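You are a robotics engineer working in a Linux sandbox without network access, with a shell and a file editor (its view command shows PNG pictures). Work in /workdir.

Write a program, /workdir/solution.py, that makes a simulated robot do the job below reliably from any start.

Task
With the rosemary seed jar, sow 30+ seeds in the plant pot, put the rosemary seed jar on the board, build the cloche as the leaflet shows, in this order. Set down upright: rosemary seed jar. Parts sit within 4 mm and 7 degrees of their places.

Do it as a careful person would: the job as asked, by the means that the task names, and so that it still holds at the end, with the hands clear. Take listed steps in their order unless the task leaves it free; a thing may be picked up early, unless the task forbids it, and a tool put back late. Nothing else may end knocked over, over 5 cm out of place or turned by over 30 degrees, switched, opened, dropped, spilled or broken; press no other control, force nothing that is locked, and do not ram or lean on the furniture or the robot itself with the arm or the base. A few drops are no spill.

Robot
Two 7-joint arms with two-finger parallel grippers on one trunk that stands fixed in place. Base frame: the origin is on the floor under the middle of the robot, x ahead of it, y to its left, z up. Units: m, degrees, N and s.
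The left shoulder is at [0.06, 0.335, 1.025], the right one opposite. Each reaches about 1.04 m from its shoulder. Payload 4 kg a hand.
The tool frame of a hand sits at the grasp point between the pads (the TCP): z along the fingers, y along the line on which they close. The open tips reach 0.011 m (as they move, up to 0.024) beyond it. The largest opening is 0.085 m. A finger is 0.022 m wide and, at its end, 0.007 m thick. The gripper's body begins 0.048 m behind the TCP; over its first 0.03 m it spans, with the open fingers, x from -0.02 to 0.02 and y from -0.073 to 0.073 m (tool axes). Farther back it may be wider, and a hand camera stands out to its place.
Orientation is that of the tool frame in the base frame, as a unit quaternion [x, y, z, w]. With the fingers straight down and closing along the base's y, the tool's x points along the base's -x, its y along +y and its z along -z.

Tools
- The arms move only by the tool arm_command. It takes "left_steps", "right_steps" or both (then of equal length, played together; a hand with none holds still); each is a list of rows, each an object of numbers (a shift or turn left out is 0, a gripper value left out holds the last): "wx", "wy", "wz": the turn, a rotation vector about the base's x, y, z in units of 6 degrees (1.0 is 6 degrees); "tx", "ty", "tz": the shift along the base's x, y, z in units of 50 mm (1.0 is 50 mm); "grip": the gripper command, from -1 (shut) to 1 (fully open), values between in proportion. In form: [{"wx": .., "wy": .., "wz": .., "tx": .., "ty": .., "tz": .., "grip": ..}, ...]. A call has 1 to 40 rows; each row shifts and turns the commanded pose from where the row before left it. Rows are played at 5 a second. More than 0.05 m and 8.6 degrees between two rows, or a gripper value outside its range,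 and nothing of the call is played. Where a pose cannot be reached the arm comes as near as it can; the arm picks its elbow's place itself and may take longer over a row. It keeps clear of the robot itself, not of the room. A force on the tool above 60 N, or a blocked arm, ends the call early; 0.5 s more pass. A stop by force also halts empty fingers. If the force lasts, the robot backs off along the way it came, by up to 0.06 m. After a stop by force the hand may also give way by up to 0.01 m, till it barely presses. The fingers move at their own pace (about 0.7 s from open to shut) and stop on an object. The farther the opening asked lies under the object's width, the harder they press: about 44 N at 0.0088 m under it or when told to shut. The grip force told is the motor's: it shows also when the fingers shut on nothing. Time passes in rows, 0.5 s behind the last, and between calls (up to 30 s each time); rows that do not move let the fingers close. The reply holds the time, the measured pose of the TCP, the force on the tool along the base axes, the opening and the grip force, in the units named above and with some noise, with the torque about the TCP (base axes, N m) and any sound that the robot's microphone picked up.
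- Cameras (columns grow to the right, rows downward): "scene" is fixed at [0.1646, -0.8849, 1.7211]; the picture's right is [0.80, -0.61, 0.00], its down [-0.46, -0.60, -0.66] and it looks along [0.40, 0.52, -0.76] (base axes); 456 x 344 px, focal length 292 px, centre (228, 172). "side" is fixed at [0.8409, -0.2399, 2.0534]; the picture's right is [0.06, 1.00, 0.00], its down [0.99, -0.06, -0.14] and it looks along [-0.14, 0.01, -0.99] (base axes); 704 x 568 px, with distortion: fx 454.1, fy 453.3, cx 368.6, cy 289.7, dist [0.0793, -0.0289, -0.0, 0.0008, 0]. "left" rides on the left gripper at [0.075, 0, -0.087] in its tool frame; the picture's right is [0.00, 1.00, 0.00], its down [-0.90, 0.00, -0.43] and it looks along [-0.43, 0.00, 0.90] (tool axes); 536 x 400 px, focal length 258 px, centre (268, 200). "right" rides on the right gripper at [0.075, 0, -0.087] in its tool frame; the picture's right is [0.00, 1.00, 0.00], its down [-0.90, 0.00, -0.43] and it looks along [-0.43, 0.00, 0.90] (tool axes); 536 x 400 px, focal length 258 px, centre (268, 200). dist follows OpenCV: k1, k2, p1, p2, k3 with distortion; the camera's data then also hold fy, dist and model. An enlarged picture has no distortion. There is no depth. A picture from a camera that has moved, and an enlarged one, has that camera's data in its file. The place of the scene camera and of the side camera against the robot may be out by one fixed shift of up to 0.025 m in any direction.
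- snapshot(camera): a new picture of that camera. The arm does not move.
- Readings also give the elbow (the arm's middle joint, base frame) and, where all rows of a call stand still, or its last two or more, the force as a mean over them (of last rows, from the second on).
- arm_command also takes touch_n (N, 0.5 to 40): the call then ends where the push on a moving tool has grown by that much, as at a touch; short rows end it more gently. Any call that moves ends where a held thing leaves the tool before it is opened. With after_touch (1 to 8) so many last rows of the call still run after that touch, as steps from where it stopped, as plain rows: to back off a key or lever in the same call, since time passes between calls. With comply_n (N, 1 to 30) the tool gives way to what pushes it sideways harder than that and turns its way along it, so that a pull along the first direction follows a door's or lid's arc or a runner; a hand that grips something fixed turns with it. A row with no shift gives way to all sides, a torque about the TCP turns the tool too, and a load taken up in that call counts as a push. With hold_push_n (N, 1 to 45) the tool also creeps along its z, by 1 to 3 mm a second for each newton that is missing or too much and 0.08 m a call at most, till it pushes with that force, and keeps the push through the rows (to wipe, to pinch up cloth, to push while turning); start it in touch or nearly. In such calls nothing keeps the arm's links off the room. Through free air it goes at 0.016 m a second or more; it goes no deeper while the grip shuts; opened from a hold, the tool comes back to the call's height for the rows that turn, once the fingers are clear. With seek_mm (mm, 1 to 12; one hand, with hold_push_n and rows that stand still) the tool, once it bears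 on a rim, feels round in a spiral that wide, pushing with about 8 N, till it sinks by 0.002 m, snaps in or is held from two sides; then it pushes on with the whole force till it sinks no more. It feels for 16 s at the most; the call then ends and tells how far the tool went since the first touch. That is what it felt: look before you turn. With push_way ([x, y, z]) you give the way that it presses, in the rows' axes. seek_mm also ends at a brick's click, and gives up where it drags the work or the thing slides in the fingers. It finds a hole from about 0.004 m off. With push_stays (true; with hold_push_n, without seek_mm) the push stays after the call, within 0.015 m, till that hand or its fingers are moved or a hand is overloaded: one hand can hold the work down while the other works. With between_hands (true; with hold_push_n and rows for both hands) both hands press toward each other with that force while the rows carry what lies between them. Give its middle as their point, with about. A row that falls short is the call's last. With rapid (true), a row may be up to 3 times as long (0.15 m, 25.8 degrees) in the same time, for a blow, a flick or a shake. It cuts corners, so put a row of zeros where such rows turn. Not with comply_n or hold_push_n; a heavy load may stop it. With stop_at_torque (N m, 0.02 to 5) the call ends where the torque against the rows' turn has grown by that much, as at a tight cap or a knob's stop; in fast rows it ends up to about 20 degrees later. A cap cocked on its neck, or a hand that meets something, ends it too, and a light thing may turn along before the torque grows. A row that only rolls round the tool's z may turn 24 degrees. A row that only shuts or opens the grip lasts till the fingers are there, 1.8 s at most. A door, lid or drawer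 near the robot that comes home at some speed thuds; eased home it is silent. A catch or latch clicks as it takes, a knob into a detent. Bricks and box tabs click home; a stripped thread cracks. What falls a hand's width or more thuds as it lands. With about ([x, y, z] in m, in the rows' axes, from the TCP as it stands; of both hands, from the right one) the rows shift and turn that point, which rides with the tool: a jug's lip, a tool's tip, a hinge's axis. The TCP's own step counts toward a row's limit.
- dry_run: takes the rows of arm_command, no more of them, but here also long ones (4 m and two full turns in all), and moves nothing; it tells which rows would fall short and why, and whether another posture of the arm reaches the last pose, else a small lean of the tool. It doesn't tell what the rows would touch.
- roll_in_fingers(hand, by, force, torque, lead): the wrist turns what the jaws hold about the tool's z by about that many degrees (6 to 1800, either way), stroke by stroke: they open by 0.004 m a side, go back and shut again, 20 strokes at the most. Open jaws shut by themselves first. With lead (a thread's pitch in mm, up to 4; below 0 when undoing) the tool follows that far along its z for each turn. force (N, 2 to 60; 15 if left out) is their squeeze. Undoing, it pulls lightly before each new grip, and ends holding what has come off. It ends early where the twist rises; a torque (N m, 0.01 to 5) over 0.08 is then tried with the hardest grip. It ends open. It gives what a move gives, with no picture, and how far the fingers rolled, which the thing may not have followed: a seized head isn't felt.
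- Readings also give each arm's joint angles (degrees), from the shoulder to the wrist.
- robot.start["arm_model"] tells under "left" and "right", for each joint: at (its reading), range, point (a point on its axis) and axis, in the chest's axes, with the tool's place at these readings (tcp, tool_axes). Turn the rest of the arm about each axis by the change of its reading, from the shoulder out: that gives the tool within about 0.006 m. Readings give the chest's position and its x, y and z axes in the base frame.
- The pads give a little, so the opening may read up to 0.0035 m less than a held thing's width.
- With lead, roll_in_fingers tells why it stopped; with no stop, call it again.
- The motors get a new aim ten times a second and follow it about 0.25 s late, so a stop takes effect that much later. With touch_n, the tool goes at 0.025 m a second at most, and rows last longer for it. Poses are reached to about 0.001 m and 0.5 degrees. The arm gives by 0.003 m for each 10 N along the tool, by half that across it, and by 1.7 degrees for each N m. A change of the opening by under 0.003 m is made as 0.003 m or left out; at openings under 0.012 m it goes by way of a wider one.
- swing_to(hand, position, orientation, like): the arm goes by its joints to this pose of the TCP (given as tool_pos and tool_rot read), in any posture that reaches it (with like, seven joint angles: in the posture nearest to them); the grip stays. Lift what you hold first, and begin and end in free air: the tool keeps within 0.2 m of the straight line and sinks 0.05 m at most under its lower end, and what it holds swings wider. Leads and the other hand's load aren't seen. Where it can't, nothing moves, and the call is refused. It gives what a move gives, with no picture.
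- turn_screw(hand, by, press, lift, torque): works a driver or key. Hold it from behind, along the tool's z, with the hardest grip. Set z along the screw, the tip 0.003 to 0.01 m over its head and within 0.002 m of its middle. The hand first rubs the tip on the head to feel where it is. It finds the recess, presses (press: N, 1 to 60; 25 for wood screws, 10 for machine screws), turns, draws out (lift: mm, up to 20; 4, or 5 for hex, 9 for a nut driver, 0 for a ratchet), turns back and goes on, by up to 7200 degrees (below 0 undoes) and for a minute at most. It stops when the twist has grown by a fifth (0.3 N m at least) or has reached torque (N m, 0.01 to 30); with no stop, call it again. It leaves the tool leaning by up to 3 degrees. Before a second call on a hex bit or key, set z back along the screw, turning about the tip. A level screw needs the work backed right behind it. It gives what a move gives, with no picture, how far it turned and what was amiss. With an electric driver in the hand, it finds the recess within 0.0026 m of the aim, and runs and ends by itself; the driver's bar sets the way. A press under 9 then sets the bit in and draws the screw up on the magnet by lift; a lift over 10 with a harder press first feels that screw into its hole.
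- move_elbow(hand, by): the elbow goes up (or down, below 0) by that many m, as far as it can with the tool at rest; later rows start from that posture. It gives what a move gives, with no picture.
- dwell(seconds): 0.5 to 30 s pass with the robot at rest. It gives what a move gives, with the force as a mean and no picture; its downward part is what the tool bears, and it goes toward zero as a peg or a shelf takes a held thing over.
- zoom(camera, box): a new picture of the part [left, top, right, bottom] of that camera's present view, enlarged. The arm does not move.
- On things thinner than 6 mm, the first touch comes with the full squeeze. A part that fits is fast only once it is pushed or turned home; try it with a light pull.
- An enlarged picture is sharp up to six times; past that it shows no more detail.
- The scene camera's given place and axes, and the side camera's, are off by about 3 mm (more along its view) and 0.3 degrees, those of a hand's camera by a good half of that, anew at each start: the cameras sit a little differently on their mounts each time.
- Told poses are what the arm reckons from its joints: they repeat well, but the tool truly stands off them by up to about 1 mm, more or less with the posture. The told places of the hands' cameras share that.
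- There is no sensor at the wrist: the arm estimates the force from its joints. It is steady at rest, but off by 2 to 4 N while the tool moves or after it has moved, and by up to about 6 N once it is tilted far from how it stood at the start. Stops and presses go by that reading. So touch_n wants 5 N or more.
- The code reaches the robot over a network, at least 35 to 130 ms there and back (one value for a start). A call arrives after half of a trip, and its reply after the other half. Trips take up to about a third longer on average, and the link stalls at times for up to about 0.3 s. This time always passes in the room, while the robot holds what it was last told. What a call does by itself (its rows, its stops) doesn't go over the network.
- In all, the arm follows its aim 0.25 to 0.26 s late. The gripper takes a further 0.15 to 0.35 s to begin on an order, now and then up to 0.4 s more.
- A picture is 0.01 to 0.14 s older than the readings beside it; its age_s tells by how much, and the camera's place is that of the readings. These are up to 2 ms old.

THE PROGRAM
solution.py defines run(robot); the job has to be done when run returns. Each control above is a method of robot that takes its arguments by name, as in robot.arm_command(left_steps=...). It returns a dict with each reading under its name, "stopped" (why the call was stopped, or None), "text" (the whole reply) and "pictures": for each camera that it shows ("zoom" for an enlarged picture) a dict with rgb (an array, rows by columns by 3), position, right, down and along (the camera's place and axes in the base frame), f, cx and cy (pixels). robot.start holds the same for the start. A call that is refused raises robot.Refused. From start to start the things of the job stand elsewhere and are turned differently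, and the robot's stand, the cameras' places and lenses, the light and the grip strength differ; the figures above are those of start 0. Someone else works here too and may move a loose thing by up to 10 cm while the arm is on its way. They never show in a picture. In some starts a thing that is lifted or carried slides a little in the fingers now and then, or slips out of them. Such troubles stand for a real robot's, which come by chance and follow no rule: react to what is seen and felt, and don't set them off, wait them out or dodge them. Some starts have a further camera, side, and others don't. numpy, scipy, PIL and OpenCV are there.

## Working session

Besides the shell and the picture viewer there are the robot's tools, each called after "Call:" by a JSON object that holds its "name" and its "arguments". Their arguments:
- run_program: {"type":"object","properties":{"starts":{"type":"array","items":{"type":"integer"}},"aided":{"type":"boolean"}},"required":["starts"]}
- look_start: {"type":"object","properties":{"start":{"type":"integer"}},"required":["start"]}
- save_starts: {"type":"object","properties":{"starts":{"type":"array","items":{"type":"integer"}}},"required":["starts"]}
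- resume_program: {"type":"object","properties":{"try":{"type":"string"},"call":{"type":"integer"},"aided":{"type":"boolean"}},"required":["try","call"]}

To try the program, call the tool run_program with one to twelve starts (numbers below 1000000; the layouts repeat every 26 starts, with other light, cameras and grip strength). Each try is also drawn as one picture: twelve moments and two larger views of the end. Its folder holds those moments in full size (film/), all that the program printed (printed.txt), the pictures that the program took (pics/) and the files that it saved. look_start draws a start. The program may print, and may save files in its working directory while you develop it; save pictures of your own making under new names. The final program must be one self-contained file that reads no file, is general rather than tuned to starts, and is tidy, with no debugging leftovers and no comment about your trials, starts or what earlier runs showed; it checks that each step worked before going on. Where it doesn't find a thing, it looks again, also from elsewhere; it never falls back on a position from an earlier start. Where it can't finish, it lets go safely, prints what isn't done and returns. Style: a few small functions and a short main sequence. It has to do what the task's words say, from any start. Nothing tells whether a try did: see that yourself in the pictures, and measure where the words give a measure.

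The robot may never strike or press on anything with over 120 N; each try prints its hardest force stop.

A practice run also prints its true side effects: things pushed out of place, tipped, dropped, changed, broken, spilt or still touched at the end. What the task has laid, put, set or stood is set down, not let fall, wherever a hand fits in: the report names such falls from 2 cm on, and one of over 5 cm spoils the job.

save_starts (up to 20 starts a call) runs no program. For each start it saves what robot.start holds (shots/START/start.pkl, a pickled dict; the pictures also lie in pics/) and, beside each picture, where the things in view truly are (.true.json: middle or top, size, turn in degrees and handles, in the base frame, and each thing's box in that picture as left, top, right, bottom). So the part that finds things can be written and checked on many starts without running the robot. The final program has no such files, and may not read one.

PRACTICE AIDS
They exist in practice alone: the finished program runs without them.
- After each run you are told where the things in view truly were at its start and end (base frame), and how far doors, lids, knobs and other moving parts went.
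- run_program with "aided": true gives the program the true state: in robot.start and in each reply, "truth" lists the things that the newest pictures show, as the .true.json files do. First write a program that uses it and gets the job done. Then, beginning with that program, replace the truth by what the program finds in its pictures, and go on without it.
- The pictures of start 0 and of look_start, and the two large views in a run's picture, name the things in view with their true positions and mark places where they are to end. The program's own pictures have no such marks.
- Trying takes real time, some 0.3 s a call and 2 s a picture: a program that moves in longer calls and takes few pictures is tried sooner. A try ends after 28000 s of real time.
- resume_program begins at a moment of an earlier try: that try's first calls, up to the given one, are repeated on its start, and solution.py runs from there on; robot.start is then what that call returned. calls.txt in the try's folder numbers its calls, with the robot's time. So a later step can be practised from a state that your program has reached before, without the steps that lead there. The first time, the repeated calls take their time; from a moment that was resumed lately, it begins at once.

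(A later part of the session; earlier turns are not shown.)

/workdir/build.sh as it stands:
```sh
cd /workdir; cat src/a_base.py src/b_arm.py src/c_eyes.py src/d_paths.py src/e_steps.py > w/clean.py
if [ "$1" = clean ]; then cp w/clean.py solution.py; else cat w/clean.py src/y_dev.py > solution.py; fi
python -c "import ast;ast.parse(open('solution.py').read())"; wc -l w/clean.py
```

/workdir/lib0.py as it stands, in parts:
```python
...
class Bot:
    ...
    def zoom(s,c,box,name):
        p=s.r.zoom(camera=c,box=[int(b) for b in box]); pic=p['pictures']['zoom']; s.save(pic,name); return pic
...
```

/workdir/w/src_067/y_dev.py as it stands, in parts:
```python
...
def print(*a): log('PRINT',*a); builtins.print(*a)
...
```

View /workdir/w/o.png

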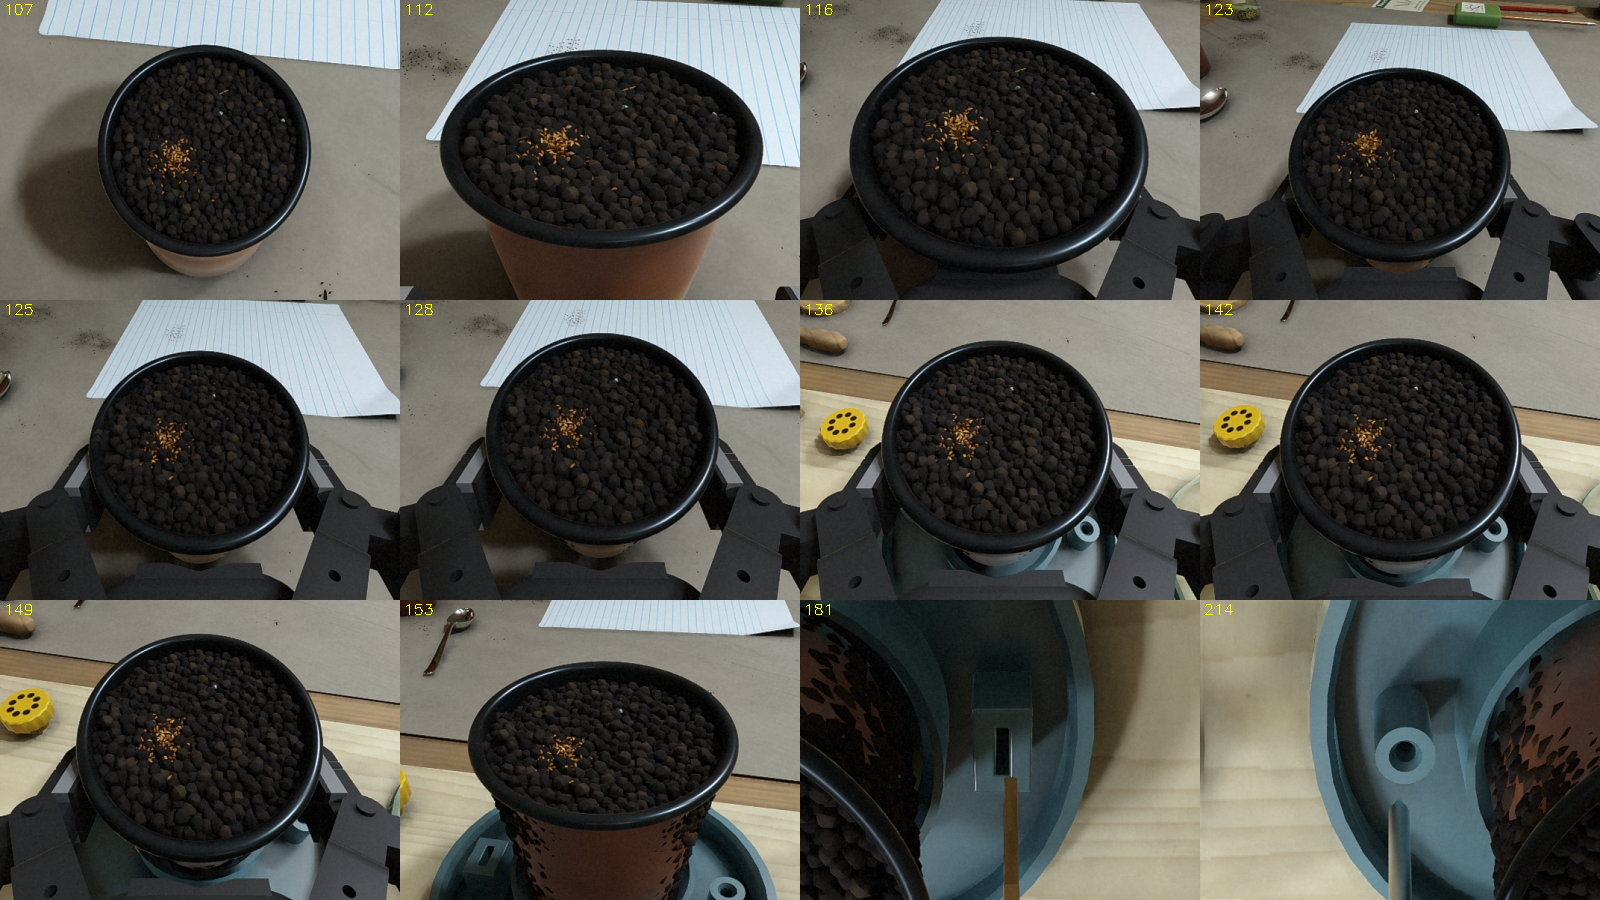

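```bash
cd /workdir; cat > solution.py <<'E'
def run(robot):
    s=robot.start
    print('\n'.join(l[:260] for l in s['text'].split('\n') if not l.startswith(('right','chest','left_elbow','left_joint','left joints','truth','head'))))
    r=robot.dwell(seconds=1); print('dwell',r['left_width'],r['left_finger_force'],r['left_wrist_force'])
    r=robot.zoom(camera='left',box=[0,0,536,400]); print([t for t in r['truth'] if t['name']=='plant pot'])
E
```

```text
(no output)
```

Call:
{"name": "resume_program", "arguments": {"try": "067_start241", "call": 98, "aided": true}}

```text
start 241: the program ran to its end; ended at 197 s after 2 calls; force stops 0; side effects: pot is still touched; picture: runs/068_start241/film.png
truly, at the start (base frame, m): rosemary seed jar middle [0.605, 0.307, 0.843], turned -77.0 degrees; plant pot middle [0.84, -0.025, 0.846], turned 120.0 degrees; board top [0.559, -0.049, 0.808], turned -89.0 degrees; cloche dish middle [0.559, -0.049, 0.826], turned -89.0 degrees; plant stake middle [0.51, 0.183, 0.869], turned -89.0 degrees; stem thermometer middle [0.603, 0.189, 0.869], turned -89.0 degrees; clear dome middle [0.563, -0.244, 0.901], turned -89.0 degrees; vent plug middle [0.607, 0.102, 0.82], turned -89.0 degrees; stake holder middle [0.555, 0.186, 0.823], turned -89.0 degrees; cloche board middle [0.559, -0.049, 0.804], turned -89.0 degrees
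truly, at the end (base frame, m): rosemary seed jar middle [0.499, 0.101, 0.851], turned 12.0 degrees; plant pot middle [0.842, -0.024, 0.846], turned 120.0 degrees; board top [0.559, -0.049, 0.808], turned -89.0 degrees; cloche dish middle [0.559, -0.049, 0.826], turned -89.0 degrees; plant stake middle [0.51, 0.183, 0.869], turned -89.0 degrees; stem thermometer middle [0.603, 0.189, 0.869], turned -89.0 degrees; clear dome middle [0.563, -0.244, 0.901], turned -89.0 degrees; vent plug middle [0.607, 0.102, 0.82], turned -89.0 degrees; lined paper middle [1.042, -0.03, 0.804]; teaspoon middle [0.86, 0.175, 0.81], turned 7.0 degrees; label drawer middle [0.621, -0.05, 0.689], slid to 0.0 (shut 0.0, open 0.3); cloche board middle [0.559, -0.049, 0.804], turned -89.0 degrees; wooden dibber middle [0.735, 0.251, 0.813], turned 82.0 degrees; soil tamper middle [0.825, 0.28, 0.839], turned -90.0 degrees; empty pot middle [0.95, 0.27, 0.846], turned -66.0 degrees; plant label middle [0.745, -0.35, 0.804], turned -80.0 degrees
truly, parts that move: seed drawer slides from 0 (shut) to 300 (open) mm: 0 at the start, 0 to 0 on the way, 0 at the end; kitchen scale tare button slides from 0 (shut) to 2 (open) mm: -0 at the start, -0 to -0 on the way, -0 at the end; label drawer slides from 0 (shut) to 300 (open) mm: 0 at the start, 0 to 0 on the way, 0 at the end
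t: 194.9
left_tool_pos: [0.8363, -0.0263, 0.8518]
left_tool_rot: [0.813, 0.087, 0.572, -0.06]
left_wrist_force: [-4.6, 2.6, -0.7]
left_mean force: [-3.35, 2.04, -1.98]
left_moment: [0.43, -0.61, -0.4]
left_width: 0.0757
left_finger_force: 26.7
dwell 0.0772 1.3 [-2.5, 2.8, -4.6]
[{'name': 'plant pot', 'centre': [0.842, -0.024, 0.846], 'size': [0.101, 0.101, 0.085], 'yaw': 120.0, 'tilt': 0, 'foot_top_z': [0.803, 0.888]}]
```

Call:
{"name": "resume_program", "arguments": {"try": "067_start241", "call": 99, "aided": true}}

```text
start 241: the program ran to its end; ended at 198 s after 2 calls; force stops 0; side effects: pot broken; pot is still touched; picture: runs/069_start241/film.png
truly, at the start (base frame, m): rosemary seed jar middle [0.605, 0.307, 0.843], turned -77.0 degrees; plant pot middle [0.84, -0.025, 0.846], turned 120.0 degrees; board top [0.559, -0.049, 0.808], turned -89.0 degrees; cloche dish middle [0.559, -0.049, 0.826], turned -89.0 degrees; plant stake middle [0.51, 0.183, 0.869], turned -89.0 degrees; stem thermometer middle [0.603, 0.189, 0.869], turned -89.0 degrees; clear dome middle [0.563, -0.244, 0.901], turned -89.0 degrees; vent plug middle [0.607, 0.102, 0.82], turned -89.0 degrees; stake holder middle [0.555, 0.186, 0.823], turned -89.0 degrees; cloche board middle [0.559, -0.049, 0.804], turned -89.0 degrees
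truly, at the end (base frame, m): rosemary seed jar middle [0.499, 0.101, 0.851], turned 12.0 degrees; plant pot middle [0.844, -0.024, 0.846], turned 121.0 degrees; cloche dish middle [0.559, -0.049, 0.826], turned -89.0 degrees; plant stake middle [0.51, 0.183, 0.869], turned -89.0 degrees; stem thermometer middle [0.603, 0.189, 0.869], turned -89.0 degrees; clear dome middle [0.563, -0.244, 0.901], turned -89.0 degrees; vent plug middle [0.607, 0.102, 0.82], turned -89.0 degrees; lined paper middle [1.042, -0.03, 0.804]; teaspoon middle [0.86, 0.175, 0.81], turned 7.0 degrees; label drawer middle [0.621, -0.05, 0.689], slid to 0.0 (shut 0.0, open 0.3); cloche board middle [0.559, -0.049, 0.804], turned -89.0 degrees; wooden dibber middle [0.735, 0.251, 0.813], turned 82.0 degrees; soil tamper middle [0.825, 0.28, 0.839], turned -90.0 degrees; empty pot middle [0.95, 0.27, 0.846], turned -66.0 degrees; plant label middle [0.745, -0.35, 0.804], turned -80.0 degrees; stake holder middle [0.555, 0.186, 0.823], turned -89.0 degrees
truly, parts that move: label drawer slides from 0 (shut) to 300 (open) mm: 0 at the start, 0 to 0 on the way, 0 at the end
t: 196.1
left_tool_pos: [0.8366, -0.0262, 0.8596]
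left_tool_rot: [0.814, 0.086, 0.571, -0.061]
left_wrist_force: [-2.0, 3.9, -4.5]
left_moment: [0.24, -0.19, -0.65]
left_width: 0.076
left_finger_force: 17.0
stopped in row 4 (left hand): the held thing left the tool; the commanded pose is now the measured one
dwell 0.0729 18.5 [-3.3, 2.6, -1.4]
[{'name': 'plant pot', 'centre': [0.844, -0.024, 0.846], 'size': [0.101, 0.101, 0.085], 'yaw': 121.0, 'tilt': 1, 'foot_top_z': [0.802, 0.89]}]
```

Call:
{"name": "resume_program", "arguments": {"try": "067_start241", "call": 102, "aided": true}}

```text
start 241: the program ran to its end; ended at 202 s after 2 calls; force stops 0; side effects: pot broken; pot is still touched; picture: runs/070_start241/film.png
truly, at the start (base frame, m): rosemary seed jar middle [0.605, 0.307, 0.843], turned -77.0 degrees; plant pot middle [0.84, -0.025, 0.846], turned 120.0 degrees; board top [0.559, -0.049, 0.808], turned -89.0 degrees; cloche dish middle [0.559, -0.049, 0.826], turned -89.0 degrees; plant stake middle [0.51, 0.183, 0.869], turned -89.0 degrees; stem thermometer middle [0.603, 0.189, 0.869], turned -89.0 degrees; clear dome middle [0.563, -0.244, 0.901], turned -89.0 degrees; vent plug middle [0.607, 0.102, 0.82], turned -89.0 degrees; stake holder middle [0.555, 0.186, 0.823], turned -89.0 degrees; cloche board middle [0.559, -0.049, 0.804], turned -89.0 degrees
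truly, at the end (base frame, m): rosemary seed jar middle [0.499, 0.101, 0.851], turned 12.0 degrees; plant pot middle [0.849, -0.023, 0.846], turned 122.0 degrees; cloche dish middle [0.559, -0.049, 0.826], turned -89.0 degrees; plant stake middle [0.51, 0.183, 0.869], turned -89.0 degrees; stem thermometer middle [0.603, 0.189, 0.869], turned -89.0 degrees; clear dome middle [0.563, -0.244, 0.901], turned -89.0 degrees; vent plug middle [0.607, 0.102, 0.82], turned -89.0 degrees; lined paper middle [1.042, -0.03, 0.804]; teaspoon middle [0.86, 0.175, 0.81], turned 7.0 degrees; label drawer middle [0.621, -0.05, 0.689], slid to 0.0 (shut 0.0, open 0.3); wooden dibber middle [0.735, 0.251, 0.813], turned 82.0 degrees; cloche board middle [0.559, -0.049, 0.804], turned -89.0 degrees; soil tamper middle [0.825, 0.28, 0.839], turned -90.0 degrees; empty pot middle [0.95, 0.27, 0.846], turned -66.0 degrees; plant label middle [0.745, -0.35, 0.804], turned -80.0 degrees; stake holder middle [0.555, 0.186, 0.823], turned -89.0 degrees
truly, parts that move: label drawer slides from 0 (shut) to 300 (open) mm: 0 at the start, 0 to 0 on the way, 0 at the end
t: 200.0
left_tool_pos: [0.8362, -0.0257, 0.8698]
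left_tool_rot: [0.816, 0.083, 0.569, -0.059]
left_wrist_force: [-4.2, 2.9, -0.5]
left_moment: [0.25, -0.12, -0.39]
left_width: 0.0784
left_finger_force: 4.5
heard: crack
dwell 0.0784 8.5 [-2.5, 4.4, -2.3]
[{'name': 'plant pot', 'centre': [0.849, -0.023, 0.846], 'size': [0.101, 0.101, 0.085], 'yaw': 122.0, 'tilt': 0, 'foot_top_z': [0.803, 0.888]}]
```

Call:
{"name": "resume_program", "arguments": {"try": "067_start241", "call": 104, "aided": true}}

```text
start 241: the program ran to its end; ended at 203 s after 2 calls; force stops 0; side effects: pot broken; pot is still touched; picture: runs/071_start241/film.png
truly, at the start (base frame, m): rosemary seed jar middle [0.605, 0.307, 0.843], turned -77.0 degrees; plant pot middle [0.84, -0.025, 0.846], turned 120.0 degrees; board top [0.559, -0.049, 0.808], turned -89.0 degrees; cloche dish middle [0.559, -0.049, 0.826], turned -89.0 degrees; plant stake middle [0.51, 0.183, 0.869], turned -89.0 degrees; stem thermometer middle [0.603, 0.189, 0.869], turned -89.0 degrees; clear dome middle [0.563, -0.244, 0.901], turned -89.0 degrees; vent plug middle [0.607, 0.102, 0.82], turned -89.0 degrees; stake holder middle [0.555, 0.186, 0.823], turned -89.0 degrees; cloche board middle [0.559, -0.049, 0.804], turned -89.0 degrees
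truly, at the end (base frame, m): rosemary seed jar middle [0.499, 0.101, 0.851], turned 12.0 degrees; plant pot middle [0.85, -0.023, 0.846], turned 122.0 degrees; cloche dish middle [0.559, -0.049, 0.826], turned -89.0 degrees; plant stake middle [0.51, 0.183, 0.869], turned -89.0 degrees; stem thermometer middle [0.603, 0.189, 0.869], turned -89.0 degrees; clear dome middle [0.563, -0.244, 0.901], turned -89.0 degrees; vent plug middle [0.607, 0.102, 0.82], turned -89.0 degrees; lined paper middle [1.042, -0.03, 0.804]; teaspoon middle [0.86, 0.175, 0.81], turned 7.0 degrees; label drawer middle [0.621, -0.05, 0.689], slid to 0.0 (shut 0.0, open 0.3); wooden dibber middle [0.735, 0.251, 0.813], turned 82.0 degrees; cloche board middle [0.559, -0.049, 0.804], turned -89.0 degrees; soil tamper middle [0.825, 0.28, 0.839], turned -90.0 degrees; empty pot middle [0.95, 0.27, 0.846], turned -66.0 degrees; plant label middle [0.745, -0.35, 0.804], turned -80.0 degrees; stake holder middle [0.555, 0.186, 0.823], turned -89.0 degrees
truly, parts that move: label drawer slides from 0 (shut) to 300 (open) mm: 0 at the start, 0 to 0 on the way, 0 at the end
t: 201.2
left_tool_pos: [0.8369, -0.0257, 0.8691]
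left_tool_rot: [0.814, 0.085, 0.571, -0.058]
left_wrist_force: [-2.4, 4.2, -2.3]
left_moment: [0.15, -0.29, -0.52]
left_width: 0.085
left_finger_force: 0.0
stopped in row 2 (left hand): the held thing left the tool; the commanded pose is now the measured one
dwell 0.0788 0.3 [-2.0, 3.8, -3.5]
[{'name': 'plant pot', 'centre': [0.85, -0.023, 0.846], 'size': [0.101, 0.101, 0.085], 'yaw': 122.0, 'tilt': 0, 'foot_top_z': [0.803, 0.888]}]
```

Call:
{"name": "resume_program", "arguments": {"try": "067_start241", "call": 111, "aided": true}}

```text
start 241: the program ran to its end; ended at 229 s after 2 calls; force stops 0; side effects: pot broken; pot is still touched; picture: runs/072_start241/film.png
truly, at the start (base frame, m): rosemary seed jar middle [0.605, 0.307, 0.843], turned -77.0 degrees; plant pot middle [0.84, -0.025, 0.846], turned 120.0 degrees; board top [0.559, -0.049, 0.808], turned -89.0 degrees; cloche dish middle [0.559, -0.049, 0.826], turned -89.0 degrees; plant stake middle [0.51, 0.183, 0.869], turned -89.0 degrees; stem thermometer middle [0.603, 0.189, 0.869], turned -89.0 degrees; clear dome middle [0.563, -0.244, 0.901], turned -89.0 degrees; vent plug middle [0.607, 0.102, 0.82], turned -89.0 degrees; stake holder middle [0.555, 0.186, 0.823], turned -89.0 degrees; cloche board middle [0.559, -0.049, 0.804], turned -89.0 degrees
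truly, at the end (base frame, m): rosemary seed jar middle [0.499, 0.101, 0.851], turned 12.0 degrees; plant pot middle [0.562, -0.047, 0.896], turned 123.0 degrees; cloche dish middle [0.559, -0.049, 0.826], turned -89.0 degrees; plant stake middle [0.51, 0.183, 0.869], turned -89.0 degrees; stem thermometer middle [0.603, 0.189, 0.869], turned -89.0 degrees; clear dome middle [0.563, -0.244, 0.901], turned -89.0 degrees; vent plug middle [0.607, 0.102, 0.82], turned -89.0 degrees; cloche board middle [0.559, -0.049, 0.804], turned -89.0 degrees; label drawer middle [0.621, -0.05, 0.689], slid to 0.0 (shut 0.0, open 0.3); stake holder middle [0.555, 0.186, 0.823], turned -89.0 degrees; wooden dibber middle [0.735, 0.251, 0.813], turned 82.0 degrees; plant label middle [0.745, -0.35, 0.804], turned -80.0 degrees; teaspoon middle [0.86, 0.175, 0.81], turned 7.0 degrees; cloche leaflet middle [0.563, -0.631, 0.933], turned -87.0 degrees; soil tamper middle [0.825, 0.28, 0.839], turned -90.0 degrees
truly, parts that move: label drawer slides from 0 (shut) to 300 (open) mm: 0 at the start, 0 to 0 on the way, 0 at the end
t: 227.5
left_tool_pos: [0.5465, -0.051, 0.9255]
left_tool_rot: [0.828, 0.086, 0.551, -0.056]
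left_wrist_force: [-1.9, 4.6, -3.0]
left_moment: [-0.02, -0.15, -0.48]
left_width: 0.0768
left_finger_force: 2.2
dwell 0.0768 2.1 [-1.8, 4.7, -3.0]
[{'name': 'plant pot', 'centre': [0.562, -0.047, 0.896], 'size': [0.101, 0.101, 0.085], 'yaw': 123.0, 'tilt': 8, 'foot_top_z': [0.844, 0.947]}]
```

```bash
cd /workdir; bash build.sh clean; md5sum solution.py
```

```text
1262 w/clean.py
29927bd383343d37d76727368ee06708  solution.py
```

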